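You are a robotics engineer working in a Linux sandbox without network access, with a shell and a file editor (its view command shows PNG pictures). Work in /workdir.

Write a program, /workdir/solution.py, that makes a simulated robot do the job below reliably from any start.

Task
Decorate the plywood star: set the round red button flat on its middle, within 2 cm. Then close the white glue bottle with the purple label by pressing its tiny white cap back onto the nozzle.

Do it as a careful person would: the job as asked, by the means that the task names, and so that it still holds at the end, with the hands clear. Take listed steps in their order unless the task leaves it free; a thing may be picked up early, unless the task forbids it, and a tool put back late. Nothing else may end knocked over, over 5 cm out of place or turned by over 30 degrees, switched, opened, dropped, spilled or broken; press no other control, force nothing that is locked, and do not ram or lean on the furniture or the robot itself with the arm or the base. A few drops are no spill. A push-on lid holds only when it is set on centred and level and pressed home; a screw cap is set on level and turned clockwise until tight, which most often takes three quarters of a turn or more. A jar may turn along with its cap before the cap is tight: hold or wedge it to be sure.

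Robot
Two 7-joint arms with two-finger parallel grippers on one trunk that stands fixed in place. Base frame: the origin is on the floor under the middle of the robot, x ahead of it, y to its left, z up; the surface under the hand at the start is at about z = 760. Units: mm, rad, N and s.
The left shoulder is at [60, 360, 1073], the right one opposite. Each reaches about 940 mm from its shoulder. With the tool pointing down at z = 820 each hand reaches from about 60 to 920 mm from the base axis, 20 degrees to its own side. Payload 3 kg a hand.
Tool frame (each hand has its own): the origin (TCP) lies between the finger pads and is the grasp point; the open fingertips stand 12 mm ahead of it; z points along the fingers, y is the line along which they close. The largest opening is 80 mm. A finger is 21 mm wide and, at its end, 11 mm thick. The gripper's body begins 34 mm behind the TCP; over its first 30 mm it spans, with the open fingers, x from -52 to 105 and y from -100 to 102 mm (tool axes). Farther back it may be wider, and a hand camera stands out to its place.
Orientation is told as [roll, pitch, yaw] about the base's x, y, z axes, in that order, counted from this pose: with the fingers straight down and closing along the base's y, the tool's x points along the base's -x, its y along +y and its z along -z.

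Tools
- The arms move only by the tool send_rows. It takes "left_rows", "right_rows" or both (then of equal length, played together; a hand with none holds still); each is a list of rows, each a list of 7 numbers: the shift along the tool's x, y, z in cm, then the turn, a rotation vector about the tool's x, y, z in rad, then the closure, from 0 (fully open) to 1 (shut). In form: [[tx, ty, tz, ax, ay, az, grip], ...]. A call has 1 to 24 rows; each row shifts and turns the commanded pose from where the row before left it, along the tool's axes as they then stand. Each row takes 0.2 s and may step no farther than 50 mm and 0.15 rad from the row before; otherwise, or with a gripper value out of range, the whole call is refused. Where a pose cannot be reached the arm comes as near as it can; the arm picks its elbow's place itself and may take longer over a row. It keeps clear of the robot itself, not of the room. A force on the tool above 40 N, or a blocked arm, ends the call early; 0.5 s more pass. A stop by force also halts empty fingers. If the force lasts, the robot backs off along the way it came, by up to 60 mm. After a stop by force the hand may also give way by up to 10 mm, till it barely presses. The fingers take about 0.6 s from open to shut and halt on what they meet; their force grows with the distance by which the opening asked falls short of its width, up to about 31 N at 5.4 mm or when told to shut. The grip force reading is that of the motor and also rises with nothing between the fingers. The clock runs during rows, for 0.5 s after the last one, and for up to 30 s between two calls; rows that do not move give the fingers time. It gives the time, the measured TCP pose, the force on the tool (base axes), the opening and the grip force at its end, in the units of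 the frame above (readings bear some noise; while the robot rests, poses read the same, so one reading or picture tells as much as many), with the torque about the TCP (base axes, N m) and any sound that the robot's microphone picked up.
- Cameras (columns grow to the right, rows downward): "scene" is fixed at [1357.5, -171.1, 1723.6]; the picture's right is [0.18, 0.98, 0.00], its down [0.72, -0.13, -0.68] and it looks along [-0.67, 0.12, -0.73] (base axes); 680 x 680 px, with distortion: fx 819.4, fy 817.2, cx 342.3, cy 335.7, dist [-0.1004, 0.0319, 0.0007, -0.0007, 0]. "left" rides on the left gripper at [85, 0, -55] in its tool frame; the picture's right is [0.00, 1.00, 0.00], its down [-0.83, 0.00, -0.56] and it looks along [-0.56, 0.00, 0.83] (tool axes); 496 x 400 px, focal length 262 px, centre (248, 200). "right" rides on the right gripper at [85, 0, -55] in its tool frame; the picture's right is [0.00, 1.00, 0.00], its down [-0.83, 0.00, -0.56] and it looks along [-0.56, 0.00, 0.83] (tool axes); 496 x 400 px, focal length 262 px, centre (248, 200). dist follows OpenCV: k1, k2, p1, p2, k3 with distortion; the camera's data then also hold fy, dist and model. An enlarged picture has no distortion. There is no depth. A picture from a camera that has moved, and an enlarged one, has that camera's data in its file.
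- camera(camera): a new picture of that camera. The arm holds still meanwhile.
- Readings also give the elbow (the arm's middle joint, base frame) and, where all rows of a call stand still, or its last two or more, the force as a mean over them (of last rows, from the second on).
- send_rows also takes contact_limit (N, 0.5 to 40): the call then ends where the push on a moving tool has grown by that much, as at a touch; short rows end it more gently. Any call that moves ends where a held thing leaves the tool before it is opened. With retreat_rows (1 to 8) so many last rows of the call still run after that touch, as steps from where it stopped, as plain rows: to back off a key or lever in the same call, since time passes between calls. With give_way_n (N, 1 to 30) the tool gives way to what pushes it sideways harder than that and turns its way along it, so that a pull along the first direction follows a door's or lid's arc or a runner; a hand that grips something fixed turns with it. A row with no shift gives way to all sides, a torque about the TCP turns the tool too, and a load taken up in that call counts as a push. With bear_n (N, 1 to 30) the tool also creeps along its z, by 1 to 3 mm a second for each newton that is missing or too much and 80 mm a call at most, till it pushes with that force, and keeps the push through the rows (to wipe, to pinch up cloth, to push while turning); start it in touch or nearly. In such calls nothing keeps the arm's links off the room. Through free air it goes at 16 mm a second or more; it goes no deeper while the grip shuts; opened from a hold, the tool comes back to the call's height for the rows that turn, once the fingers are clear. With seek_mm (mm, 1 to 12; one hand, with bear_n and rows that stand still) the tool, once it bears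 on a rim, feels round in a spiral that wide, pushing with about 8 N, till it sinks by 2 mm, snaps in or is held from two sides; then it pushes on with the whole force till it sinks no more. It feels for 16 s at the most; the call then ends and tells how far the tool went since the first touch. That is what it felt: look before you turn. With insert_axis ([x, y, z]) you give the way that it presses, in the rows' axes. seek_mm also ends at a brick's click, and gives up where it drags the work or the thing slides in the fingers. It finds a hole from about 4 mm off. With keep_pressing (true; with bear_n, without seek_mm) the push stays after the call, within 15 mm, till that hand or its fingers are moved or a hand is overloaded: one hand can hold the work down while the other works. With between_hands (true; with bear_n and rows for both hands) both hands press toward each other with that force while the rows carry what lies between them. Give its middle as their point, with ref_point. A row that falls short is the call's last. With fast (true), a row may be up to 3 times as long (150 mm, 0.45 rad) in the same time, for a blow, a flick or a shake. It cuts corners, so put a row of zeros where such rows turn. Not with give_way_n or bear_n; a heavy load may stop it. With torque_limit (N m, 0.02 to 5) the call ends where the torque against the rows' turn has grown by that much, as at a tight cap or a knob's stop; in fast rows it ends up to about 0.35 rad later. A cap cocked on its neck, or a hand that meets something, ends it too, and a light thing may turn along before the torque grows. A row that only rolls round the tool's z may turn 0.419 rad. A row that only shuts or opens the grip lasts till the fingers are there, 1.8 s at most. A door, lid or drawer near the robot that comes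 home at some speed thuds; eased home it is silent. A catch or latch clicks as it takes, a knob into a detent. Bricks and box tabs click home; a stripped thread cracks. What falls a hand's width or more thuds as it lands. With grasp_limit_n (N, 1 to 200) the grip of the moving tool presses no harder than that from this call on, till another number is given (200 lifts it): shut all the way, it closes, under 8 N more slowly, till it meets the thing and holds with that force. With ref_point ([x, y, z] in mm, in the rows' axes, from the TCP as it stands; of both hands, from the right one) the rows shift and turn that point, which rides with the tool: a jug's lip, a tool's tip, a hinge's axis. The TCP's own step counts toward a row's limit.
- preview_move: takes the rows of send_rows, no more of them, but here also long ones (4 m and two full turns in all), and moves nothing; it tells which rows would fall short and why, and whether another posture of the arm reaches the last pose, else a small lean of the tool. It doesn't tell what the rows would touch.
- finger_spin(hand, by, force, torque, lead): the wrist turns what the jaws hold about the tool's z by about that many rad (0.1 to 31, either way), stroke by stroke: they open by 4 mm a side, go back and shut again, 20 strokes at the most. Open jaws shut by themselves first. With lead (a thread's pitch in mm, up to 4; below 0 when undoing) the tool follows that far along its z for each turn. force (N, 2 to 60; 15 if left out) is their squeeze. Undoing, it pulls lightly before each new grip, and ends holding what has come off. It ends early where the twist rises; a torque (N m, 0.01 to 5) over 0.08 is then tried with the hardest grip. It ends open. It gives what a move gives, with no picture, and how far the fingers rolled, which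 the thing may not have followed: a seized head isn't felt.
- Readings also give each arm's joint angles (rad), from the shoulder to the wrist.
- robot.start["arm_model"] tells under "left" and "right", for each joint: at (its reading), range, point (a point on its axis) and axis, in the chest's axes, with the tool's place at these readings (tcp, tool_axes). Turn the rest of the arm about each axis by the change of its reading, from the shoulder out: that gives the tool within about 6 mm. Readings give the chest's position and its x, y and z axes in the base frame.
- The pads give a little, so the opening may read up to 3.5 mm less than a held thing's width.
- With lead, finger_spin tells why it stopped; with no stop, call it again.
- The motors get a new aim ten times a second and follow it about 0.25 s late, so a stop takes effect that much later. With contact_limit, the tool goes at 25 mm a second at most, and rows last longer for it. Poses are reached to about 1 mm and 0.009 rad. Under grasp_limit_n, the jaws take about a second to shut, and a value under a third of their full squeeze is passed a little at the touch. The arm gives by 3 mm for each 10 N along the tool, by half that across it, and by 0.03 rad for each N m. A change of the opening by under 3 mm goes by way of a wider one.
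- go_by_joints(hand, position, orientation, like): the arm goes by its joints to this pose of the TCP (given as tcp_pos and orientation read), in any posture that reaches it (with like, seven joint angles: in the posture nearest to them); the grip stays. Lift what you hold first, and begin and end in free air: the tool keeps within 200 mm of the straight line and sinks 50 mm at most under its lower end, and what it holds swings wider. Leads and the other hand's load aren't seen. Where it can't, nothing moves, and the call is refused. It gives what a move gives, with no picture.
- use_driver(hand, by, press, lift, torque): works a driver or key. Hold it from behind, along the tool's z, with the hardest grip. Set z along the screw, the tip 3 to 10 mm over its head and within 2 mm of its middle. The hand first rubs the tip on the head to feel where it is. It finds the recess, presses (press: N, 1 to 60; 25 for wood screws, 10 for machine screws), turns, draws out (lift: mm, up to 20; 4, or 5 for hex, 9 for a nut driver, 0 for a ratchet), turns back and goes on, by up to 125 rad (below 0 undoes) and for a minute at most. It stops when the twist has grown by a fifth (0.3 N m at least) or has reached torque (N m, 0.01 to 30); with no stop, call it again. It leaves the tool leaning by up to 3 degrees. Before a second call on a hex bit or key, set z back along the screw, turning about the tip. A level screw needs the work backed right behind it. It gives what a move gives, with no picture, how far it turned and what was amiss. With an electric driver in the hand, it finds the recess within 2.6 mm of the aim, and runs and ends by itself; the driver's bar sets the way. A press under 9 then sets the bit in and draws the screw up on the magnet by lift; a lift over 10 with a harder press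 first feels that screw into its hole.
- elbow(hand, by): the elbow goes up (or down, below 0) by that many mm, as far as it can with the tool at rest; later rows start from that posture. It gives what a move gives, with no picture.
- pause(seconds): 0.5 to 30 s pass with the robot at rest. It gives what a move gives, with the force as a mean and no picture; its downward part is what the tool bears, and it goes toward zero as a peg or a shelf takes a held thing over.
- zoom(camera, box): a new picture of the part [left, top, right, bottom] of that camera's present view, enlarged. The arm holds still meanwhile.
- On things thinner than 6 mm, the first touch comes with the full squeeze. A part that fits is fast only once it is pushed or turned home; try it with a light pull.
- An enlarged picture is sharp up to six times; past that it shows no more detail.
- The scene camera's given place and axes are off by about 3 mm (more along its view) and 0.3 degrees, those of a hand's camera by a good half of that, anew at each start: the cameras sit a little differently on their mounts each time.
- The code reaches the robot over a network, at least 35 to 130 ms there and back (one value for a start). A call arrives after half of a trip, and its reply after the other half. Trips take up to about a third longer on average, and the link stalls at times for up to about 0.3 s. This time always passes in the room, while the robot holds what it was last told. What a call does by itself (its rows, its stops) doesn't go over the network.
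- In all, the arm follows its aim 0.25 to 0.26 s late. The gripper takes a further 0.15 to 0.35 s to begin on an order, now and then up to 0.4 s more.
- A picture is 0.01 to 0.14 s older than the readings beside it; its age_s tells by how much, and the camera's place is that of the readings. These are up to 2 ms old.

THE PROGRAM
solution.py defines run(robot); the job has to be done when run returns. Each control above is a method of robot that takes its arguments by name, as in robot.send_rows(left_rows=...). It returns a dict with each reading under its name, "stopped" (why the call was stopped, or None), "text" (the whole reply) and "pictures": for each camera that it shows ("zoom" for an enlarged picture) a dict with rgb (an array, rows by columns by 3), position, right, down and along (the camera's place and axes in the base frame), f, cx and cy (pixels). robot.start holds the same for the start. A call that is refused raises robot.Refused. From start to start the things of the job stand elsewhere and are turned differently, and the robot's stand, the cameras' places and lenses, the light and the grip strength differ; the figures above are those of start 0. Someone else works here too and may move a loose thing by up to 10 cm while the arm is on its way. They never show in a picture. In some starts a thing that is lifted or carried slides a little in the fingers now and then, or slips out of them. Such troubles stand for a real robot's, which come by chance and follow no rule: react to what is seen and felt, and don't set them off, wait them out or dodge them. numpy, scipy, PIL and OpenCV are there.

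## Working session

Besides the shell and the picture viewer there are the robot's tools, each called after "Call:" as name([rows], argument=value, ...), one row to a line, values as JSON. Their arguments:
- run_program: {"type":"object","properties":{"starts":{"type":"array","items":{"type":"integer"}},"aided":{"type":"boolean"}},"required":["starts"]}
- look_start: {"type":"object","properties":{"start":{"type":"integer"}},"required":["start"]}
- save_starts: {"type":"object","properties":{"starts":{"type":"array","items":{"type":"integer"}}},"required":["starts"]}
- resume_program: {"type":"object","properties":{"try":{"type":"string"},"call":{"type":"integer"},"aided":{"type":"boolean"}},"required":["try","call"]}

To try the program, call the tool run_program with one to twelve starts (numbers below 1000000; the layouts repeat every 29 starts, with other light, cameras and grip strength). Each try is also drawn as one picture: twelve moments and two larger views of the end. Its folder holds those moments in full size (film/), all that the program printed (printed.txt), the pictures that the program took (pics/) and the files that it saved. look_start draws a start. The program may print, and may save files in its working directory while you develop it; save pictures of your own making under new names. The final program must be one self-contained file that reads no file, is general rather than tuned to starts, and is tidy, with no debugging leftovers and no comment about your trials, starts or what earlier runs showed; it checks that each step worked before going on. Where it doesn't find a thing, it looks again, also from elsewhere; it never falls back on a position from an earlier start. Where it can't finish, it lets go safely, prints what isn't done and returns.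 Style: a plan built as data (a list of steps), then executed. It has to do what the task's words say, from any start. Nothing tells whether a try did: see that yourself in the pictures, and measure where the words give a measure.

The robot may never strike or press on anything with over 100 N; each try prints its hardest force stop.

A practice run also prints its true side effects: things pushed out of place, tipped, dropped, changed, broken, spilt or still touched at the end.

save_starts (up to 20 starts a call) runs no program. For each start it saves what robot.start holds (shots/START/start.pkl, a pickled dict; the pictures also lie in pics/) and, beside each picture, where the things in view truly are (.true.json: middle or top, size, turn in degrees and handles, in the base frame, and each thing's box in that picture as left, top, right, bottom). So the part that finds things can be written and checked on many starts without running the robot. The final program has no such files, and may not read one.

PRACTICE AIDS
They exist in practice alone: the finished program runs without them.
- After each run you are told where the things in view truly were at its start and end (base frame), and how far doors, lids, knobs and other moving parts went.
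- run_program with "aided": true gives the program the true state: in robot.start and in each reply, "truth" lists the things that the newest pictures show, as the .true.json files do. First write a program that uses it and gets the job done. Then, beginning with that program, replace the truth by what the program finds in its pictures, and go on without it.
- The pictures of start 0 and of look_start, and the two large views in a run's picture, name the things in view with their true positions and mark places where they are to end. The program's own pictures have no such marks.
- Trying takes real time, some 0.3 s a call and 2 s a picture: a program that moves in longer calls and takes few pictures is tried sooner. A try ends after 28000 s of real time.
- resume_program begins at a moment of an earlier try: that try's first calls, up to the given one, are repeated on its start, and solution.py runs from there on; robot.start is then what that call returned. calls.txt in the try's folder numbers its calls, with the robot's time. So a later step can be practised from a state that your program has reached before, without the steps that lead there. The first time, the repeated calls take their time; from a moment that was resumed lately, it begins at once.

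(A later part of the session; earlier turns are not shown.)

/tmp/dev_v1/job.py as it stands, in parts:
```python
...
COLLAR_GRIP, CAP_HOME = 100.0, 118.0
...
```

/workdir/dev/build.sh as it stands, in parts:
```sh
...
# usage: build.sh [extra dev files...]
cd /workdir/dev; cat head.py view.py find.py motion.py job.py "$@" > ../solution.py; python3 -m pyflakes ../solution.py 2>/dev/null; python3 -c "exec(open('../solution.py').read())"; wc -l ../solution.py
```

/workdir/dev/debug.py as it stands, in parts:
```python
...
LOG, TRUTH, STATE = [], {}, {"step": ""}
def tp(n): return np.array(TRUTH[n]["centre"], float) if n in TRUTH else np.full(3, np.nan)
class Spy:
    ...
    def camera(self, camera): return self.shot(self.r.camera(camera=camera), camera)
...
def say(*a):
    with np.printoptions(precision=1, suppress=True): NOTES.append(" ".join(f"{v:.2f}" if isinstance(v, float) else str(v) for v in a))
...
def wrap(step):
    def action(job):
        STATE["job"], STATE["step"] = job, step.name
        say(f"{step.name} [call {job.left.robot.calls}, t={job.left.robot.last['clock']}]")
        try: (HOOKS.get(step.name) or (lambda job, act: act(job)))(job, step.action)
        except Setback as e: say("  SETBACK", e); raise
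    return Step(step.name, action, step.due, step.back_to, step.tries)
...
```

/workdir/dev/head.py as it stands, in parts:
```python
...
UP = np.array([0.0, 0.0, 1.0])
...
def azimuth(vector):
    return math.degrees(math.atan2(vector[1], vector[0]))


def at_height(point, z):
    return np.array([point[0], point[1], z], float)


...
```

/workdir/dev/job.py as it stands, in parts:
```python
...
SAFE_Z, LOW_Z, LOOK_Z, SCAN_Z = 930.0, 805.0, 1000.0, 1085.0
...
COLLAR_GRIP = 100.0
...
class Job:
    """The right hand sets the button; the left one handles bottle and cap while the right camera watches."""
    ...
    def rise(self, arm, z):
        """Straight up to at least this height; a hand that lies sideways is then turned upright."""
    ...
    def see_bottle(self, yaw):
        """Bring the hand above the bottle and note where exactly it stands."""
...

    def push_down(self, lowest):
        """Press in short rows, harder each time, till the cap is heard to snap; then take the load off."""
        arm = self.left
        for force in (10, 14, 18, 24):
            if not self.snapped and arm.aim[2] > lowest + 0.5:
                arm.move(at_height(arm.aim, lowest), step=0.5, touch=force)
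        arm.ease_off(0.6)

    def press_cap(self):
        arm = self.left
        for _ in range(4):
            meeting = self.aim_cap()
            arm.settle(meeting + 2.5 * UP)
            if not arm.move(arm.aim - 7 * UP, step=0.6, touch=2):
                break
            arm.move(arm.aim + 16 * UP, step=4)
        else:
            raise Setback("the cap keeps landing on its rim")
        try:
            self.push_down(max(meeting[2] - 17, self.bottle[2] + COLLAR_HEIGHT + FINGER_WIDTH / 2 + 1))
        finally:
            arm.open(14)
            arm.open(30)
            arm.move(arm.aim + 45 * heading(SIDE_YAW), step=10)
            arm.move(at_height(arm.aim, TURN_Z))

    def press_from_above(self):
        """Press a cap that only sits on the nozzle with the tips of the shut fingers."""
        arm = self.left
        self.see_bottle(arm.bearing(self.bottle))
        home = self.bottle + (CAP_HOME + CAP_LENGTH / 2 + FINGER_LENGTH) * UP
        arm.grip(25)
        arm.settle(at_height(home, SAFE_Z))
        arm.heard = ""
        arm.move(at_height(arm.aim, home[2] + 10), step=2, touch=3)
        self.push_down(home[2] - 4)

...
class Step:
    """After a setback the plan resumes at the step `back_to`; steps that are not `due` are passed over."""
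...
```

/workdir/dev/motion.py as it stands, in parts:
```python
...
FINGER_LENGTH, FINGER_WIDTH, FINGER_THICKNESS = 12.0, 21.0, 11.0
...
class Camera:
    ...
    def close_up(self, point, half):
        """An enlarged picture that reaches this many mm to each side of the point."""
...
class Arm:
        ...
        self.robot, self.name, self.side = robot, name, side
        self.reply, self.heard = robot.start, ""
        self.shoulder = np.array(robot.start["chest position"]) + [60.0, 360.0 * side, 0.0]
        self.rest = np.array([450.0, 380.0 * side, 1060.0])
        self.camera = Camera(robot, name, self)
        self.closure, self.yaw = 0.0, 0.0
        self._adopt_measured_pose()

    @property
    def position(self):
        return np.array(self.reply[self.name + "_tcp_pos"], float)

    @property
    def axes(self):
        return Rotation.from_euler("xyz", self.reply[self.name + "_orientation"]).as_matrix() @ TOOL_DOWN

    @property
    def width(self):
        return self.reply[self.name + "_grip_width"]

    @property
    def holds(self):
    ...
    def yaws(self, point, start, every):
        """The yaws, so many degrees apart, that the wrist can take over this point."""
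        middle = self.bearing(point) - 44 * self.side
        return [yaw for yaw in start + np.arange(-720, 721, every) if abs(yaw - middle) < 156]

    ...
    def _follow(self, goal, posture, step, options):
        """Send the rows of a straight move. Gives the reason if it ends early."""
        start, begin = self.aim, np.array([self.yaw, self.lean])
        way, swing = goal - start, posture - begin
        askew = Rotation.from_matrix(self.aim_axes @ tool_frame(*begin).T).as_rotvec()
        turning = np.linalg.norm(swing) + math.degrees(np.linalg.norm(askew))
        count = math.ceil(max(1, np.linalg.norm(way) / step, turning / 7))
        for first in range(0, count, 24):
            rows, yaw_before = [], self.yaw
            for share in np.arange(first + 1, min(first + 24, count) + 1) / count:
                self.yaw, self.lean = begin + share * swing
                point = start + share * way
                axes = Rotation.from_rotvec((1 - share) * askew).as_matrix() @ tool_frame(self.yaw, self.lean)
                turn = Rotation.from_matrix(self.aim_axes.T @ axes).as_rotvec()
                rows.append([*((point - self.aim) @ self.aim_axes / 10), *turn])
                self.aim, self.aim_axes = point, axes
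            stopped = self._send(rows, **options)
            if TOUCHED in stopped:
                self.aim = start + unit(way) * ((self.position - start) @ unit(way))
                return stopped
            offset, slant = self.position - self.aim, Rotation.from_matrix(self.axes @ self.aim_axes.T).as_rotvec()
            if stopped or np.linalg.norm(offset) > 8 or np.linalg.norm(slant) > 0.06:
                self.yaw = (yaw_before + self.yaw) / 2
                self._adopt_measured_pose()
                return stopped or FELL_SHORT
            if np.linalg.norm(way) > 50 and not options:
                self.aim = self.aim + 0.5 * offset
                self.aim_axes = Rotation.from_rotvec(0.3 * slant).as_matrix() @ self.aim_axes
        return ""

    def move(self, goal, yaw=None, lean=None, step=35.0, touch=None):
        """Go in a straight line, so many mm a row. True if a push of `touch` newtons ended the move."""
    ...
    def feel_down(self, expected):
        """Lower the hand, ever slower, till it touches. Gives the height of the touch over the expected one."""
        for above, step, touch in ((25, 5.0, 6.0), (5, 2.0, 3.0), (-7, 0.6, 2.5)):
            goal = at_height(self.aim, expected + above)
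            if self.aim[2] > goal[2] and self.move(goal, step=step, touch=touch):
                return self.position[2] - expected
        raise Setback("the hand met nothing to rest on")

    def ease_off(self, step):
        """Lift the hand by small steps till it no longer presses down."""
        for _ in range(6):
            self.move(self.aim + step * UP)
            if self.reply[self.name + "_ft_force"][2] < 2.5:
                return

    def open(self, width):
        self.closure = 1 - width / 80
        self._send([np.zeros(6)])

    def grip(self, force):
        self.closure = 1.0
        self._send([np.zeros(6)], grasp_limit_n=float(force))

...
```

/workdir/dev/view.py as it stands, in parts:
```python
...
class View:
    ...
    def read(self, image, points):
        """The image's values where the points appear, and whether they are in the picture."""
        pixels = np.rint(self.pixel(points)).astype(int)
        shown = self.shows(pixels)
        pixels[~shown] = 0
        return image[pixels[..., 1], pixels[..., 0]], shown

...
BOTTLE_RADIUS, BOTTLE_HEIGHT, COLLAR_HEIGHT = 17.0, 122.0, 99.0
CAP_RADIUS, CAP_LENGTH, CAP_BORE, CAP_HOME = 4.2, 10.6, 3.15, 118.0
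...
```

Call:
run_program(starts=[7,15,16,17], aided=true)

```text
start 7: the program ran to its end; ended at 279 s after 165 calls; force stops 0; side effects: none; picture: runs/015_start7/film.png
truly, at the start (base frame, mm): button middle [542.0, -136.0, 762.0], turned 27.0 degrees; plywood star middle [712.0, -6.0, 763.0], turned -5.0 degrees; glue bottle middle [669.0, 129.0, 823.0], turned 60.0 degrees; elf right thigh middle [566.0, 279.0, 763.0], turned to 0.0 degrees (shut 0.0, open 40.0); elf right lower leg middle [511.0, 254.0, 763.0], turned to 0.0 degrees (shut 0.0, open 45.0); cutting mat middle [500.0, 250.0, 761.0], turned -90.0 degrees; elf right forearm middle [648.0, 242.0, 763.0], turned to 0.0 degrees (shut 0.0, open 80.0); elf left thigh middle [545.0, 351.0, 763.0], turned to -0.0 degrees (shut 0.0, open -40.0); elf left lower leg middle [480.0, 349.0, 763.0], turned to -0.0 degrees (shut 0.0, open -45.0); elf right upper arm middle [681.0, 287.0, 763.0], turned to 0.0 degrees (shut 0.0, open 60.0); white card middle [509.0, 106.0, 762.0]; pick-up tool middle [512.0, 91.0, 768.0], turned -20.0 degrees; glue cap middle [692.0, 136.0, 766.0], turned -70.0 degrees; pick-up tool cap middle [494.0, 40.0, 768.0], turned -20.0 degrees; paper elf middle [702.0, 358.0, 764.0], turned -90.0 degrees; elf left upper arm middle [654.0, 409.0, 763.0], turned to 0.0 degrees (shut 0.0, open -60.0)
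truly, at the end (base frame, mm): button middle [712.0, -13.0, 767.0], turned -52.0 degrees; plywood star middle [712.0, -6.0, 763.0], turned -5.0 degrees; glue bottle middle [669.0, 125.0, 823.0], turned 60.0 degrees; embossing folder middle [534.0, -430.0, 822.0], turned to -0.0 degrees (shut 0.0, open 100.0); press bed middle [545.0, -430.0, 816.0], slid to 0.0 (shut 0.0, open 172.0); press crank middle [630.0, -454.0, 848.0], turned to 0.0 degrees (shut 0.0, open 1080.0); elf left lower leg middle [480.0, 349.0, 763.0], turned to -0.0 degrees (shut 0.0, open -45.0); elf left thigh middle [545.0, 351.0, 763.0], turned to -0.0 degrees (shut 0.0, open -40.0); gift tag middle [520.0, -285.0, 761.0], turned -84.0 degrees; embossing press middle [630.0, -430.0, 818.0], turned -90.0 degrees; elf right lower leg middle [511.0, 254.0, 763.0], turned to 0.0 degrees (shut 0.0, open 45.0); cutting mat middle [500.0, 250.0, 761.0], turned -90.0 degrees; elf right thigh middle [566.0, 279.0, 763.0], turned to 0.0 degrees (shut 0.0, open 40.0); elf left forearm middle [604.0, 436.0, 763.0], turned to -0.0 degrees (shut 0.0, open -80.0); ball stylus middle [376.0, 558.0, 767.0], turned -128.0 degrees; stud pot lid middle [522.0, -189.0, 764.0], turned -90.0 degrees
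truly, parts that move: elf right thigh turns from 0 (shut) to 40 (open) degrees: 0 at the start, 0 to 0 on the way, 0 at the end; elf right lower leg turns from 0 (shut) to 45 (open) degrees: 0 at the start, 0 to 0 on the way, 0 at the end; elf right forearm turns from 0 (shut) to 80 (open) degrees: 0 at the start, 0 to 0 on the way, 0 at the end; elf left thigh turns from 0 (shut) to -40 (open) degrees: -0 at the start, -0 to -0 on the way, -0 at the end; elf left lower leg turns from 0 (shut) to -45 (open) degrees: -0 at the start, -0 to -0 on the way, -0 at the end; elf right upper arm turns from 0 (shut) to 60 (open) degrees: 0 at the start, 0 to 0 on the way, 0 at the end; elf left upper arm turns from 0 (shut) to -60 (open) degrees: 0 at the start, 0 to 0 on the way, 0 at the end; elf left forearm turns from 0 (shut) to -80 (open) degrees: -0 at the start, -0 to -0 on the way, -0 at the end
The button lies on the star.
The glue bottle is closed.

start 15: the program ran to its end; ended at 290 s after 184 calls; force stops 0; side effects: none; picture: runs/015_start15/film.png
truly, at the start (base frame, mm): button middle [475.0, -155.0, 762.0], turned -179.0 degrees; plywood star middle [748.0, -68.0, 763.0], turned -134.0 degrees; glue bottle middle [719.0, 79.0, 823.0], turned 60.0 degrees; stud pot middle [522.0, -184.0, 769.0], turned -90.0 degrees; tweezers leaf middle [558.0, -73.0, 767.0], turned to -0.0 degrees (shut 0.0, open 5.0); stud pot lid middle [572.0, -239.0, 764.0], turned -90.0 degrees; tweezers middle [558.0, -64.0, 767.0], turned -35.0 degrees; elf right thigh middle [616.0, 229.0, 763.0], turned to 0.0 degrees (shut 0.0, open 40.0); elf left thigh middle [595.0, 301.0, 763.0], turned to -0.0 degrees (shut 0.0, open -40.0); elf right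 lower leg middle [561.0, 204.0, 763.0], turned to 0.0 degrees (shut 0.0, open 45.0); pick-up tool cap middle [544.0, -10.0, 768.0], turned -20.0 degrees; elf left lower leg middle [530.0, 299.0, 763.0], turned to -0.0 degrees (shut 0.0, open -45.0); cutting mat middle [550.0, 200.0, 761.0], turned -90.0 degrees; elf right forearm middle [698.0, 192.0, 763.0], turned to 0.0 degrees (shut 0.0, open 80.0); elf right upper arm middle [731.0, 237.0, 763.0], turned to 0.0 degrees (shut 0.0, open 60.0); elf left forearm middle [654.0, 386.0, 763.0], turned to -0.0 degrees (shut 0.0, open -80.0)
truly, at the end (base frame, mm): button middle [745.0, -64.0, 767.0], turned 115.0 degrees; plywood star middle [748.0, -68.0, 763.0], turned -134.0 degrees; glue bottle middle [717.0, 79.0, 823.0], turned 60.0 degrees; embossing folder middle [584.0, -480.0, 822.0], turned to -0.0 degrees (shut 0.0, open 100.0); press bed middle [595.0, -480.0, 816.0], slid to 0.0 (shut 0.0, open 172.0); elf left lower leg middle [530.0, 299.0, 763.0], turned to -0.0 degrees (shut 0.0, open -45.0); gift tag middle [570.0, -335.0, 761.0], turned -84.0 degrees; press crank middle [680.0, -504.0, 848.0], turned to 0.0 degrees (shut 0.0, open 1080.0); elf left thigh middle [595.0, 301.0, 763.0], turned to -0.0 degrees (shut 0.0, open -40.0); stud pot lid middle [572.0, -239.0, 764.0], turned -90.0 degrees; pencil middle [295.0, -480.0, 764.0], turned -82.0 degrees; stud pot middle [522.0, -184.0, 769.0], turned -90.0 degrees; elf left forearm middle [654.0, 386.0, 763.0], turned to -0.0 degrees (shut 0.0, open -80.0); elf right lower leg middle [561.0, 204.0, 763.0], turned to 0.0 degrees (shut 0.0, open 45.0); cutting mat middle [550.0, 200.0, 761.0], turned -90.0 degrees; embossing press middle [680.0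, -480.0, 818.0], turned -90.0 degrees
truly, parts that move: tweezers leaf turns from 0 (shut) to 5 (open) degrees: -0 at the start, -0 to -0 on the way, -0 at the end; elf right thigh turns from 0 (shut) to 40 (open) degrees: 0 at the start, 0 to 0 on the way, 0 at the end; elf left thigh turns from 0 (shut) to -40 (open) degrees: -0 at the start, -0 to -0 on the way, -0 at the end; elf right lower leg turns from 0 (shut) to 45 (open) degrees: 0 at the start, 0 to 0 on the way, 0 at the end; elf left lower leg turns from 0 (shut) to -45 (open) degrees: -0 at the start, -0 to -0 on the way, -0 at the end; elf right forearm turns from 0 (shut) to 80 (open) degrees: 0 at the start, 0 to 0 on the way, 0 at the end; elf right upper arm turns from 0 (shut) to 60 (open) degrees: 0 at the start, 0 to 0 on the way, 0 at the end; elf left forearm turns from 0 (shut) to -80 (open) degrees: -0 at the start, -0 to -0 on the way, -0 at the end
Could not pick up the button: the fingers missed the button.
The button lies on the star.
The glue bottle is closed.

start 16: the program ran to its end; ended at 588 s after 401 calls; force stops 0; side effects: glue bottle tipped; glue bottle was pushed out of place; picture: runs/015_start16/film.png
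truly, at the start (base frame, mm): button middle [647.0, -221.0, 762.0], turned 144.0 degrees; plywood star middle [757.0, -83.0, 763.0], turned -32.0 degrees; glue bottle middle [719.0, 79.0, 823.0], turned 60.0 degrees; elf left thigh middle [595.0, 301.0, 763.0], turned to -0.0 degrees (shut 0.0, open -40.0); elf right thigh middle [616.0, 229.0, 763.0], turned to 0.0 degrees (shut 0.0, open 40.0); elf left lower leg middle [530.0, 299.0, 763.0], turned to -0.0 degrees (shut 0.0, open -45.0); elf right lower leg middle [561.0, 204.0, 763.0], turned to 0.0 degrees (shut 0.0, open 45.0); cutting mat middle [550.0, 200.0, 761.0], turned -90.0 degrees; elf left forearm middle [654.0, 386.0, 763.0], turned to -0.0 degrees (shut 0.0, open -80.0); elf left upper arm middle [704.0, 359.0, 763.0], turned to 0.0 degrees (shut 0.0, open -60.0); elf right forearm middle [698.0, 192.0, 763.0], turned to 0.0 degrees (shut 0.0, open 80.0); elf right upper arm middle [731.0, 237.0, 763.0], turned to 0.0 degrees (shut 0.0, open 60.0); paper elf middle [752.0, 308.0, 764.0], turned -90.0 degrees; stud pot middle [522.0, -184.0, 769.0], turned -90.0 degrees; stud pot lid middle [572.0, -239.0, 764.0], turned -90.0 degrees; gift tag middle [570.0, -335.0, 761.0], turned -84.0 degrees
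truly, at the end (base frame, mm): button middle [752.0, -87.0, 767.0], turned 135.0 degrees; plywood star middle [757.0, -83.0, 763.0], turned -32.0 degrees; glue bottle middle [707.0, 112.0, 779.0], turned 17.0 degrees; embossing folder middle [584.0, -480.0, 822.0], turned to -0.0 degrees (shut 0.0, open 100.0); press bed middle [595.0, -480.0, 816.0], slid to 0.0 (shut 0.0, open 172.0); elf left lower leg middle [530.0, 299.0, 763.0], turned to -0.0 degrees (shut 0.0, open -45.0); ball stylus middle [426.0, 508.0, 767.0], turned -128.0 degrees; gift tag middle [570.0, -335.0, 761.0], turned -84.0 degrees; press crank middle [680.0, -504.0, 848.0], turned to 0.0 degrees (shut 0.0, open 1080.0); elf left thigh middle [595.0, 301.0, 763.0], turned to -0.0 degrees (shut 0.0, open -40.0); pencil middle [295.0, -480.0, 764.0], turned -82.0 degrees; stud pot lid middle [572.0, -239.0, 764.0], turned -90.0 degrees; stud pot middle [522.0, -184.0, 769.0], turned -90.0 degrees; elf left forearm middle [654.0, 386.0, 763.0], turned to -0.0 degrees (shut 0.0, open -80.0); elf right lower leg middle [561.0, 204.0, 763.0], turned to 0.0 degrees (shut 0.0, open 45.0); cutting mat middle [550.0, 200.0, 761.0], turned -90.0 degrees
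truly, parts that move: elf left thigh turns from 0 (shut) to -40 (open) degrees: -0 at the start, -0 to -0 on the way, -0 at the end; elf right thigh turns from 0 (shut) to 40 (open) degrees: 0 at the start, 0 to 0 on the way, 0 at the end; elf left lower leg turns from 0 (shut) to -45 (open) degrees: -0 at the start, -0 to -0 on the way, -0 at the end; elf right lower leg turns from 0 (shut) to 45 (open) degrees: 0 at the start, 0 to 0 on the way, 0 at the end; elf left forearm turns from 0 (shut) to -80 (open) degrees: -0 at the start, -0 to -0 on the way, -0 at the end; elf left upper arm turns from 0 (shut) to -60 (open) degrees: 0 at the start, 0 to 0 on the way, 0 at the end; elf right forearm turns from 0 (shut) to 80 (open) degrees: 0 at the start, 0 to 0 on the way, 0 at the end; elf right upper arm turns from 0 (shut) to 60 (open) degrees: 0 at the start, 0 to 0 on the way, 0 at the end
Could not set the button on the star: stopped in row 1 (right hand): the held thing left the tool; the commanded pose is now the measured one.
Could not bring the cap over the nozzle: stopped in row 4 (left hand): the held thing left the tool; the commanded pose is now the measured one.
Could not put the bottle back: the bottle is nowhere to be seen.
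Could not find the bottle: the bottle is nowhere to be seen.
Could not find the bottle: the bottle is nowhere to be seen.
Could not find the bottle: the bottle is nowhere to be seen.
Could not find the bottle: the bottle is nowhere to be seen.
Giving up on the step: find the bottle.
The button lies on the star.
The glue bottle is closed.

start 17: the program ran to its end; ended at 272 s after 171 calls; force stops 0; side effects: none; picture: runs/015_start17/film.png
truly, at the start (base frame, mm): button middle [577.0, -141.0, 762.0], turned -160.0 degrees; plywood star middle [700.0, -22.0, 763.0], turned -18.0 degrees; glue bottle middle [719.0, 129.0, 823.0], turned 60.0 degrees; cutting mat middle [550.0, 250.0, 761.0], turned -90.0 degrees; elf right lower leg middle [561.0, 254.0, 763.0], turned to 0.0 degrees (shut 0.0, open 45.0); elf left lower leg middle [530.0, 349.0, 763.0], turned to -0.0 degrees (shut 0.0, open -45.0); stud pot lid middle [572.0, -189.0, 764.0], turned -90.0 degrees; elf right thigh middle [616.0, 279.0, 763.0], turned to 0.0 degrees (shut 0.0, open 40.0); elf left thigh middle [595.0, 351.0, 763.0], turned to -0.0 degrees (shut 0.0, open -40.0); stud pot middle [522.0, -134.0, 769.0], turned -90.0 degrees; white card middle [559.0, 106.0, 762.0]; pick-up tool middle [562.0, 90.0, 768.0], turned -20.0 degrees; postal scale tare button middle [751.0, -255.0, 779.0], slid to -0.0 (shut 0.0, open 2.0); gift tag middle [570.0, -285.0, 761.0], turned -84.0 degrees; gift tag middle [675.0, -285.0, 761.0], turned -94.0 degrees; tweezers leaf middle [558.0, -23.0, 767.0], turned to -0.0 degrees (shut 0.0, open 5.0)
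truly, at the end (base frame, mm): button middle [698.0, -25.0, 767.0], turned -156.0 degrees; plywood star middle [700.0, -22.0, 763.0], turned -18.0 degrees; glue bottle middle [717.0, 128.0, 823.0], turned 60.0 degrees; embossing folder middle [584.0, -430.0, 822.0], turned to -0.0 degrees (shut 0.0, open 100.0); press bed middle [595.0, -430.0, 816.0], slid to 0.0 (shut 0.0, open 172.0); elf left lower leg middle [530.0, 349.0, 763.0], turned to -0.0 degrees (shut 0.0, open -45.0); press crank middle [680.0, -454.0, 848.0], turned to 0.0 degrees (shut 0.0, open 1080.0); elf left thigh middle [595.0, 351.0, 763.0], turned to -0.0 degrees (shut 0.0, open -40.0); gift tag middle [570.0, -285.0, 761.0], turned -84.0 degrees; pencil middle [295.0, -430.0, 764.0], turned -82.0 degrees; cutting mat middle [550.0, 250.0, 761.0], turned -90.0 degrees; elf right lower leg middle [561.0, 254.0, 763.0], turned to 0.0 degrees (shut 0.0, open 45.0); eraser middle [360.0, -540.0, 766.0], turned -20.0 degrees; embossing press middle [680.0, -430.0, 818.0], turned -90.0 degrees; elf right thigh middle [616.0, 279.0, 763.0], turned to 0.0 degrees (shut 0.0, open 40.0); elf left forearm middle [654.0, 436.0, 763.0], turned to -0.0 degrees (shut 0.0, open -80.0)
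truly, parts that move: elf right lower leg turns from 0 (shut) to 45 (open) degrees: 0 at the start, 0 to 0 on the way, 0 at the end; elf left lower leg turns from 0 (shut) to -45 (open) degrees: -0 at the start, -0 to -0 on the way, -0 at the end; elf right thigh turns from 0 (shut) to 40 (open) degrees: 0 at the start, 0 to 0 on the way, 0 at the end; elf left thigh turns from 0 (shut) to -40 (open) degrees: -0 at the start, -0 to -0 on the way, -0 at the end; postal scale tare button slides from 0 (shut) to 2 (open) mm: -0 at the start, -0 to -0 on the way, -0 at the end; tweezers leaf turns from 0 (shut) to 5 (open) degrees: -0 at the start, -0 to -0 on the way, -0 at the end; elf left forearm turns from 0 (shut) to -80 (open) degrees: -0 at the start, -0 to -0 on the way, -0 at the end; embossing folder turns from 0 (shut) to 100 (open) degrees: -0 at the start, -0 to -0 on the way, -0 at the end
Could not pick up the button: the fingers missed the button.
The button lies on the star.
The glue bottle is closed.
```

```bash
cd /workdir; cat runs/015_start16/notes.txt | cut -c1-220; for s in 15 17; do head -14 runs/015_start$s/notes.txt| cut -c1-200; done
```

```text
find the star [call 0, t=0.0]
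find the button [call 10, t=13.8]
      drift [ 0.7  2.2 -2.7]
pick up the button [call 21, t=26.3]
      drift [2.7 2.9 3.1]
    see_button [ 645.7 -220.1  763. ] true [ 647. -221.  762.] 13.35 0.00
    see_button [ 645.  -221.6  763. ] true [ 647. -221.  762.] 50.00 0.00
    feel_down -1.20 50.00 0.00 [-0.5, 0.2, 0.5]
    ease_off [ 645.3 -221.5  771.8] [0.2, 0.8, 0.0]
    grip 21.20
set the button on the star [call 36, t=51.8]
      stop stopped in row 1 (right hand): the held thing left the tool; the comma [753.2 -85.9 828.8] [754.6 -84.8 829.4] [0.6, -0.2, -0.2] 0.60
  SETBACK stopped in row 1 (right hand): the held thing left the tool; the commanded pose is now the measured one
find the button [call 42, t=57.3]
pick up the button [call 47, t=63.8]
    see_button [753.1 -88.6 763. ] true [753. -90. 767.] 21.46 0.00
    see_button [753.3 -88.4 763. ] true [753. -90. 767.] 30.00 0.00
    feel_down 3.90 30.00 0.00 [-0.5, -0.3, 0.4]
    ease_off [753.3 -87.8 776.9] [-0.2, 0.1, 0.0]
    grip 20.80
set the button on the star [call 65, t=89.4]
    feel_down 0.20 30.00 0.00 [0.1, -0.3, 0.5]
    ease_off [754.  -86.  778.5] [-0.2, -0.2, 0.2]
find the bottle [call 76, t=103.2]
find the cap [call 80, t=111.1]
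    see_cap [741.4  85.7 767. ] (array([741.7,  85.4, 766.2]), array([0.9, 0.3, 0. ]), 0.72) true [742.  86. 766.]
make room beside the cap [call 92, t=126.0]
    choose_cap_grasp [741.7  85.4 773. ] -161.25 0 True
    see_bottle [718.2  77.4 762. ] true [719.  79. 823.]
    grip 20.40
    feel_down -0.30 -109.98 0.00 [-0.2, -0.2, -0.2]
    carry_bottle [687.3 -10.2 762. ] [688.7 -10.8 762. ]
    see_bottle [688.7  -9.3 762. ] true [689.  -8. 823.]
    cap_height None true [742.  86. 766.] [689.  -8. 823.]
pick up the cap [call 110, t=157.1]
    hover_over_cap False [740.9  85.2 766.2] 0.58 true [742.  86. 766.]
    feel_down 1.00 -161.25 0.00 [0.4, 0.3, 0.6]
    ease_off [739.8  84.8 775.2] [-0.9, -0.3, -0.2]
    grip 8.20
bring the cap over the nozzle [call 125, t=187.7]
    grip 8.20
      stop stopped in row 4 (left hand): the held thing left the tool; the comman [672.5  51.  950. ] [672.6  50.9 949.5] [-0.3, 0.0, 0.5] 0.10
  SETBACK stopped in row 4 (left hand): the held thing left the tool; the commanded pose is now the measured one
find the bottle [call 131, t=200.0]
find the cap [call 134, t=203.5]
    see_cap [572.6 197.9 767. ] None true [666.  48. 767.]
    see_cap [557.6 200.9 767. ] None true [666.  48. 767.]
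    see_cap [666.6  50.9 766. ] (array([666.1,  46.9, 766.2]), array([1. , 0.1, 0. ]), 0.55) true [666.  48. 767.]
make room beside the cap [call 153, t=232.6]
    choose_cap_grasp [666.1  46.9 773. ] 7.50 0 True
    see_bottle [689.3  -8.7 762. ] true [689.  -8. 823.]
    grip 20.70
    feel_down -0.70 0.00 0.00 [-0.1, 0.5, 0.0]
    carry_bottle [745.   -9.8 762. ] [743.9 -10.2 762. ]
    see_bottle [746.1  -9.4 762. ] true [745.  -9. 823.]
pick up the cap [call 166, t=257.7]
    hover_over_cap True [666.9  48.4 766.2] 0.51 true [666.  48. 767.]
    choose_cap_grasp [666.9  48.4 773. ] -172.50 0 True
    hover_over_cap False [665.1  47.1 766.2] 0.42 true [666.  48. 767.]
    feel_down 1.80 -172.50 0.00 [0.9, 0.4, 0.0]
    ease_off [665.4  46.9 774.8] [-0.1, -0.2, 0.1]
    grip 8.50
bring the cap over the nozzle [call 190, t=298.9]
    grip 8.30
press the cap on [call 201, t=322.8]
    measure_cap rel [ -1.7   3.1 143.6] true [ -1.  -1. 146.] tilt -7.59 score 0.54 intool [-1.4  0.5  5. ]
    measure_cap rel [  0.1  -1.1 144.8] true [  0.  -1. 146.] tilt -3.95 score 0.60 intool [-0.   0.5  8.9]
      stop stopped in row 19 (left hand): the force on the tool changed by as muc [742.2  -0.3 872.5] [743.4  -0.6 879.6] [0.0, -0.5, 1.5] 8.20
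heard snap
      drift [ 0.7 -0.8  6. ]
      drift [ 0.8 -0.8  5.4]
      drift [ 0.8 -0.8  4.8]
      drift [ 0.4 -0.8  4.3]
      drift [ 0.8 -1.2  3.7]
    ease_off [743.   -1.  878.6] [0.5, 0.1, 6.3]
    push_down True [743.   -1.  878.6] 872.50
make sure that the cap is home [call 225, t=353.7]
    cap_height -2.00 true [745.  -9. 880.] [745.  -9. 823.]
put the bottle back [call 229, t=355.2]
    see_bottle [745.3 -10.7 762. ] true [745.  -9. 823.]
    grip 20.30
    feel_down 3.20 -73.29 0.00 [0.4, 0.7, 0.5]
heard thud
    carry_bottle [718.2  77.4 762. ] [717.1  77.5 762. ]
  SETBACK the bottle is nowhere to be seen
find the bottle [call 276, t=425.2]
  SETBACK the bottle is nowhere to be seen
find the bottle [call 307, t=465.8]
      drift [0.7 0.1 3.7]
  SETBACK the bottle is nowhere to be seen
find the bottle [call 338, t=503.2]
      drift [-0.5 -3.5  1.1]
      drift [ 0.8 -2.3  2.7]
  SETBACK the bottle is nowhere to be seen
find the bottle [call 369, t=545.0]
      drift [ 4.  -0.6  1.8]
  SETBACK the bottle is nowhere to be seen
find the star [call 0, t=0.0]
find the button [call 10, t=13.3]
pick up the button [call 19, t=24.8]
    see_button [ 473.1 -154.8  763. ] true [ 475. -155.  762.] 26.43 0.00
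    see_button [ 474.6 -157.1  763. ] true [ 475. -155.  762.] 100.00 0.00
    feel_down -1.00 100.00 0.00 [0.3, 0.3, 0.6]
    ease_off [ 474.5 -157.1  772. ] [-0.3, -0.7, 0.2]
    grip 0.10
  SETBACK the fingers missed the button
find the button [call 39, t=55.9]
pick up the button [call 49, t=67.0]
    see_button [ 497.6 -241.9  763. ] true [ 499. -242.  762.] 15.26 0.00
    see_button [ 497.4 -243.2  763. ] true [ 499. -242.  762.] 50.00 0.00
    feel_down -1.10 50.00 0.00 [-0.2, 0.4, 0.7]
find the star [call 0, t=0.0]
find the button [call 10, t=11.4]
      drift [-3.5  1.7  0.3]
pick up the button [call 19, t=20.6]
    see_button [ 573.4 -142.1  763. ] true [ 577. -141.  762.] 22.93 0.00
    see_button [ 574.2 -143.2  763. ] true [ 577. -141.  762.] 50.00 0.00
    feel_down -0.80 50.00 0.00 [-0.7, -0.6, 0.3]
    ease_off [ 574.7 -143.5  772.2] [-1.4, 0.4, -0.6]
    grip 0.00
  SETBACK the fingers missed the button
find the button [call 37, t=48.6]
pick up the button [call 42, t=55.3]
      drift [-0.9  0.9 -3.3]
    see_button [ 622.  -159.7  763. ] true [ 626. -159.  762.] 19.64 0.00
```

```bash
cd /workdir/dev; python3 - <<'E'
s=open('motion.py').read()
s=s.replace('''        for _ in range(6):
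            self.move(self.aim + step * UP)
            if self.reply[self.name + "_ft_force"][2] < 2.5:
                return
''','''        for _ in range(6):
            self.move(self.aim + (step + 0.15 * max(0.0, self.load - 2.5)) * UP)
            if self.load < 2.5:
                return
''')
s=s.replace('''    @property
    def holds(self):''','''    @property
    def load(self):
        return self.reply[self.name + "_ft_force"][2]

    @property
    def holds(self):''')
s=s.replace("if stopped or np.linalg.norm(offset) > 8 or np.linalg.norm(slant) > 0.06:","if stopped or np.linalg.norm(offset) > 8 + 0.4 * max(0.0, self.load) or np.linalg.norm(slant) > 0.08:")
open('motion.py','w').write(s)
s=open('job.py').read()
s=s.replace('''            if not self.snapped and arm.aim[2] > lowest + 0.5:
                arm.move(at_height(arm.aim, lowest), step=0.5, touch=force)
''','''            if not self.snapped:
                arm.move(at_height(arm.aim, home - 2 - 0.45 * force), step=0.5, touch=force)
''').replace("def push_down(self, lowest):","def push_down(self, home):")
s=s.replace("self.push_down(max(meeting[2] - 17, self.bottle[2] + COLLAR_HEIGHT + FINGER_WIDTH / 2 + 1))","self.push_down(meeting[2] - (BOTTLE_HEIGHT + CAP_LENGTH / 2 - CAP_HOME))")
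s=s.replace("self.push_down(home[2] - 4)","self.push_down(home[2])")
open('job.py','w').write(s)
E
cat > bottle_exp.py <<'E'

# ======== what happens to the carried bottle
def held(job, tag):
    arm = job.left
    arm.camera.close_up(arm.position - 50 * UP, 75)
    t = TRUTH["glue bottle"]
    say("     ", tag, "t=%.1f" % arm.reply["clock"], "rel", arm.axes.T @ (tp("glue bottle") - arm.position), "tilt", t["tilt"], "w", arm.width, "gf", arm.reply["left_grip_force"], arm.reply["left_ft_force"], arm.reply["left_ft_torque"])
    return t["tilt"]
def experiment(job):
    arm, home = job.left, job.bottle.copy()
    arm.open(48)
    for i in range(8):
        goal = home + ([-84, -10, 0] if i % 2 == 0 else [0, 0, 0])
        across = i < 5
        way = azimuth(goal - job.bottle) + 90 * across
        job.see_bottle(min(arm.yaws(goal, way, 180), key=lambda yaw: abs(yaw - arm.yaw)))
        say("  carry", i, "across" if across else "along", arm.yaw)
        collar = job.bottle + COLLAR_GRIP * UP
        arm.move(at_height(collar, SAFE_Z)); arm.move(collar, step=5, touch=5)
        try:
            arm.grip(15); held(job, "grip")
            arm.move(arm.aim + 4 * UP, step=2); held(job, "lift")
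            for p in np.linspace(arm.aim, at_height(goal, arm.aim[2]), 4)[1:]:
                arm.move(p, step=8); tilt = held(job, "move")
            arm.feel_down(collar[2]); tilt = held(job, "down")
            if tilt > 8:
                foot = arm.position + (tp("glue bottle") - arm.position) * 100 / 39
                arm.move(at_height(foot, arm.aim[2] + 1), step=3); held(job, "righted")
        except Setback as e: say("   SETBACK", e); held(job, "after")
        job.bottle = at_height(arm.position, 762)
        arm.open(48); job.rise(arm, SAFE_Z); held(job, "open")
PLAN = [wrap(Step("find the bottle", Job.find_the_bottle, tries=1)), wrap(Step("exp", experiment, tries=1))]
GIVING_UP = []
E
./build.sh debug.py bottle_exp.py
```

```text
1455 ../solution.py
```

Call:
run_program(starts=[16,4], aided=true)

```text
start 16: the program ran to its end; ended at 179 s after 172 calls; force stops 0; side effects: glue bottle tipped; glue bottle was pushed out of place; picture: runs/016_start16/film.png
truly, at the start (base frame, mm): button middle [647.0, -221.0, 762.0], turned 144.0 degrees; plywood star middle [757.0, -83.0, 763.0], turned -32.0 degrees; glue bottle middle [719.0, 79.0, 823.0], turned 60.0 degrees; elf left thigh middle [595.0, 301.0, 763.0], turned to -0.0 degrees (shut 0.0, open -40.0); elf right thigh middle [616.0, 229.0, 763.0], turned to 0.0 degrees (shut 0.0, open 40.0); elf left lower leg middle [530.0, 299.0, 763.0], turned to -0.0 degrees (shut 0.0, open -45.0); elf right lower leg middle [561.0, 204.0, 763.0], turned to 0.0 degrees (shut 0.0, open 45.0); cutting mat middle [550.0, 200.0, 761.0], turned -90.0 degrees; elf left forearm middle [654.0, 386.0, 763.0], turned to -0.0 degrees (shut 0.0, open -80.0); elf left upper arm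 middle [704.0, 359.0, 763.0], turned to 0.0 degrees (shut 0.0, open -60.0); elf right forearm middle [698.0, 192.0, 763.0], turned to 0.0 degrees (shut 0.0, open 80.0); elf right upper arm middle [731.0, 237.0, 763.0], turned to 0.0 degrees (shut 0.0, open 60.0); paper elf middle [752.0, 308.0, 764.0], turned -90.0 degrees; stud pot middle [522.0, -184.0, 769.0], turned -90.0 degrees; stud pot lid middle [572.0, -239.0, 764.0], turned -90.0 degrees; gift tag middle [570.0, -335.0, 761.0], turned -84.0 degrees
truly, at the end (base frame, mm): button middle [647.0, -221.0, 762.0], turned 144.0 degrees; plywood star middle [757.0, -83.0, 763.0], turned -32.0 degrees; glue bottle middle [643.0, 62.0, 779.0], turned 104.0 degrees; press crank middle [680.0, -504.0, 848.0], turned to 0.0 degrees (shut 0.0, open 1080.0); embossing folder middle [584.0, -480.0, 822.0], turned to -0.0 degrees (shut 0.0, open 100.0); press bed middle [595.0, -480.0, 816.0], slid to 0.0 (shut 0.0, open 172.0); embossing press middle [680.0, -480.0, 818.0], turned -90.0 degrees; elf left lower leg middle [530.0, 299.0, 763.0], turned to -0.0 degrees (shut 0.0, open -45.0); bead jar lid middle [905.0, -435.0, 839.0], turned -90.0 degrees; ball stylus middle [426.0, 508.0, 767.0], turned -128.0 degrees; postal scale tare button middle [751.0, -305.0, 779.0], slid to -0.0 (shut 0.0, open 2.0); gift tag middle [675.0, -335.0, 761.0], turned -94.0 degrees; elf left thigh middle [595.0, 301.0, 763.0], turned to -0.0 degrees (shut 0.0, open -40.0); bead jar middle [905.0, -435.0, 801.0], turned -90.0 degrees; gift tag middle [570.0, -335.0, 761.0], turned -84.0 degrees; elf left forearm middle [654.0, 386.0, 763.0], turned to -0.0 degrees (shut 0.0, open -80.0)
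truly, parts that move: elf left thigh turns from 0 (shut) to -40 (open) degrees: -0 at the start, -0 to -0 on the way, -0 at the end; elf right thigh turns from 0 (shut) to 40 (open) degrees: 0 at the start, 0 to 0 on the way, 0 at the end; elf left lower leg turns from 0 (shut) to -45 (open) degrees: -0 at the start, -0 to -0 on the way, -0 at the end; elf right lower leg turns from 0 (shut) to 45 (open) degrees: 0 at the start, 0 to 0 on the way, 0 at the end; elf left forearm turns from 0 (shut) to -80 (open) degrees: -0 at the start, -0 to -0 on the way, -0 at the end; elf left upper arm turns from 0 (shut) to -60 (open) degrees: 0 at the start, 0 to 0 on the way, 0 at the end; elf right forearm turns from 0 (shut) to 80 (open) degrees: 0 at the start, 0 to 0 on the way, 0 at the end; elf right upper arm turns from 0 (shut) to 60 (open) degrees: 0 at the start, 0 to 0 on the way, 0 at the end
Could not exp: the bottle is nowhere to be seen.
Giving up on the step: exp.
Not done: the button is not set on the star.
Not done: the glue bottle is not closed.

start 4: the program ran to its end; ended at 180 s after 172 calls; force stops 0; side effects: glue bottle tipped; glue bottle was pushed out of place; picture: runs/016_start4/film.png
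truly, at the start (base frame, mm): button middle [653.0, -143.0, 762.0], turned -36.0 degrees; plywood star middle [679.0, -33.0, 763.0], turned 90.0 degrees; glue bottle middle [719.0, 129.0, 823.0], turned 60.0 degrees; elf right lower leg middle [561.0, 254.0, 763.0], turned to 0.0 degrees (shut 0.0, open 45.0); cutting mat middle [550.0, 250.0, 761.0], turned -90.0 degrees; elf right thigh middle [616.0, 279.0, 763.0], turned to 0.0 degrees (shut 0.0, open 40.0); elf left thigh middle [595.0, 351.0, 763.0], turned to -0.0 degrees (shut 0.0, open -40.0); elf left lower leg middle [530.0, 349.0, 763.0], turned to -0.0 degrees (shut 0.0, open -45.0); elf right forearm middle [698.0, 242.0, 763.0], turned to 0.0 degrees (shut 0.0, open 80.0); white card middle [559.0, 106.0, 762.0]; pick-up tool middle [562.0, 91.0, 768.0], turned -20.0 degrees; stud pot lid middle [572.0, -189.0, 764.0], turned -90.0 degrees; elf right upper arm middle [731.0, 287.0, 763.0], turned to 0.0 degrees (shut 0.0, open 60.0); postal scale tare button middle [751.0, -255.0, 779.0], slid to -0.0 (shut 0.0, open 2.0); gift tag middle [675.0, -285.0, 761.0], turned -94.0 degrees; gift tag middle [570.0, -285.0, 761.0], turned -84.0 degrees
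truly, at the end (base frame, mm): button middle [653.0, -143.0, 762.0], turned -36.0 degrees; plywood star middle [679.0, -33.0, 763.0], turned 90.0 degrees; glue bottle middle [645.0, 115.0, 779.0], turned 94.0 degrees; press crank middle [680.0, -453.0, 848.0], turned to 0.0 degrees (shut 0.0, open 1080.0); embossing folder middle [584.0, -430.0, 822.0], turned to -0.0 degrees (shut 0.0, open 100.0); press bed middle [595.0, -430.0, 816.0], slid to 0.0 (shut 0.0, open 172.0); embossing press middle [680.0, -430.0, 818.0], turned -90.0 degrees; elf left lower leg middle [530.0, 349.0, 763.0], turned to -0.0 degrees (shut 0.0, open -45.0); bead jar lid middle [905.0, -385.0, 839.0], turned -90.0 degrees; elf left thigh middle [595.0, 351.0, 763.0], turned to -0.0 degrees (shut 0.0, open -40.0); cutting mat middle [550.0, 250.0, 761.0], turned -90.0 degrees; elf right lower leg middle [561.0, 254.0, 763.0], turned to 0.0 degrees (shut 0.0, open 45.0); postal scale tare button middle [751.0, -255.0, 779.0], slid to -0.0 (shut 0.0, open 2.0); gift tag middle [675.0, -285.0, 761.0], turned -94.0 degrees; elf right thigh middle [616.0, 279.0, 763.0], turned to 0.0 degrees (shut 0.0, open 40.0); bead jar middle [905.0, -385.0, 801.0], turned -90.0 degrees
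truly, parts that move: elf right lower leg turns from 0 (shut) to 45 (open) degrees: 0 at the start, 0 to 0 on the way, 0 at the end; elf right thigh turns from 0 (shut) to 40 (open) degrees: 0 at the start, 0 to 0 on the way, 0 at the end; elf left thigh turns from 0 (shut) to -40 (open) degrees: -0 at the start, -0 to -0 on the way, -0 at the end; elf left lower leg turns from 0 (shut) to -45 (open) degrees: -0 at the start, -0 to -0 on the way, -0 at the end; elf right forearm turns from 0 (shut) to 80 (open) degrees: 0 at the start, 0 to 0 on the way, 0 at the end; elf right upper arm turns from 0 (shut) to 60 (open) degrees: 0 at the start, 0 to 0 on the way, 0 at the end; postal scale tare button slides from 0 (shut) to 2 (open) mm: -0 at the start, -0 to -0 on the way, -0 at the end; embossing folder turns from 0 (shut) to 100 (open) degrees: -0 at the start, -0 to -0 on the way, -0 at the end
Could not exp: the bottle is nowhere to be seen.
Giving up on the step: exp.
Not done: the button is not set on the star.
Not done: the glue bottle is not closed.
```

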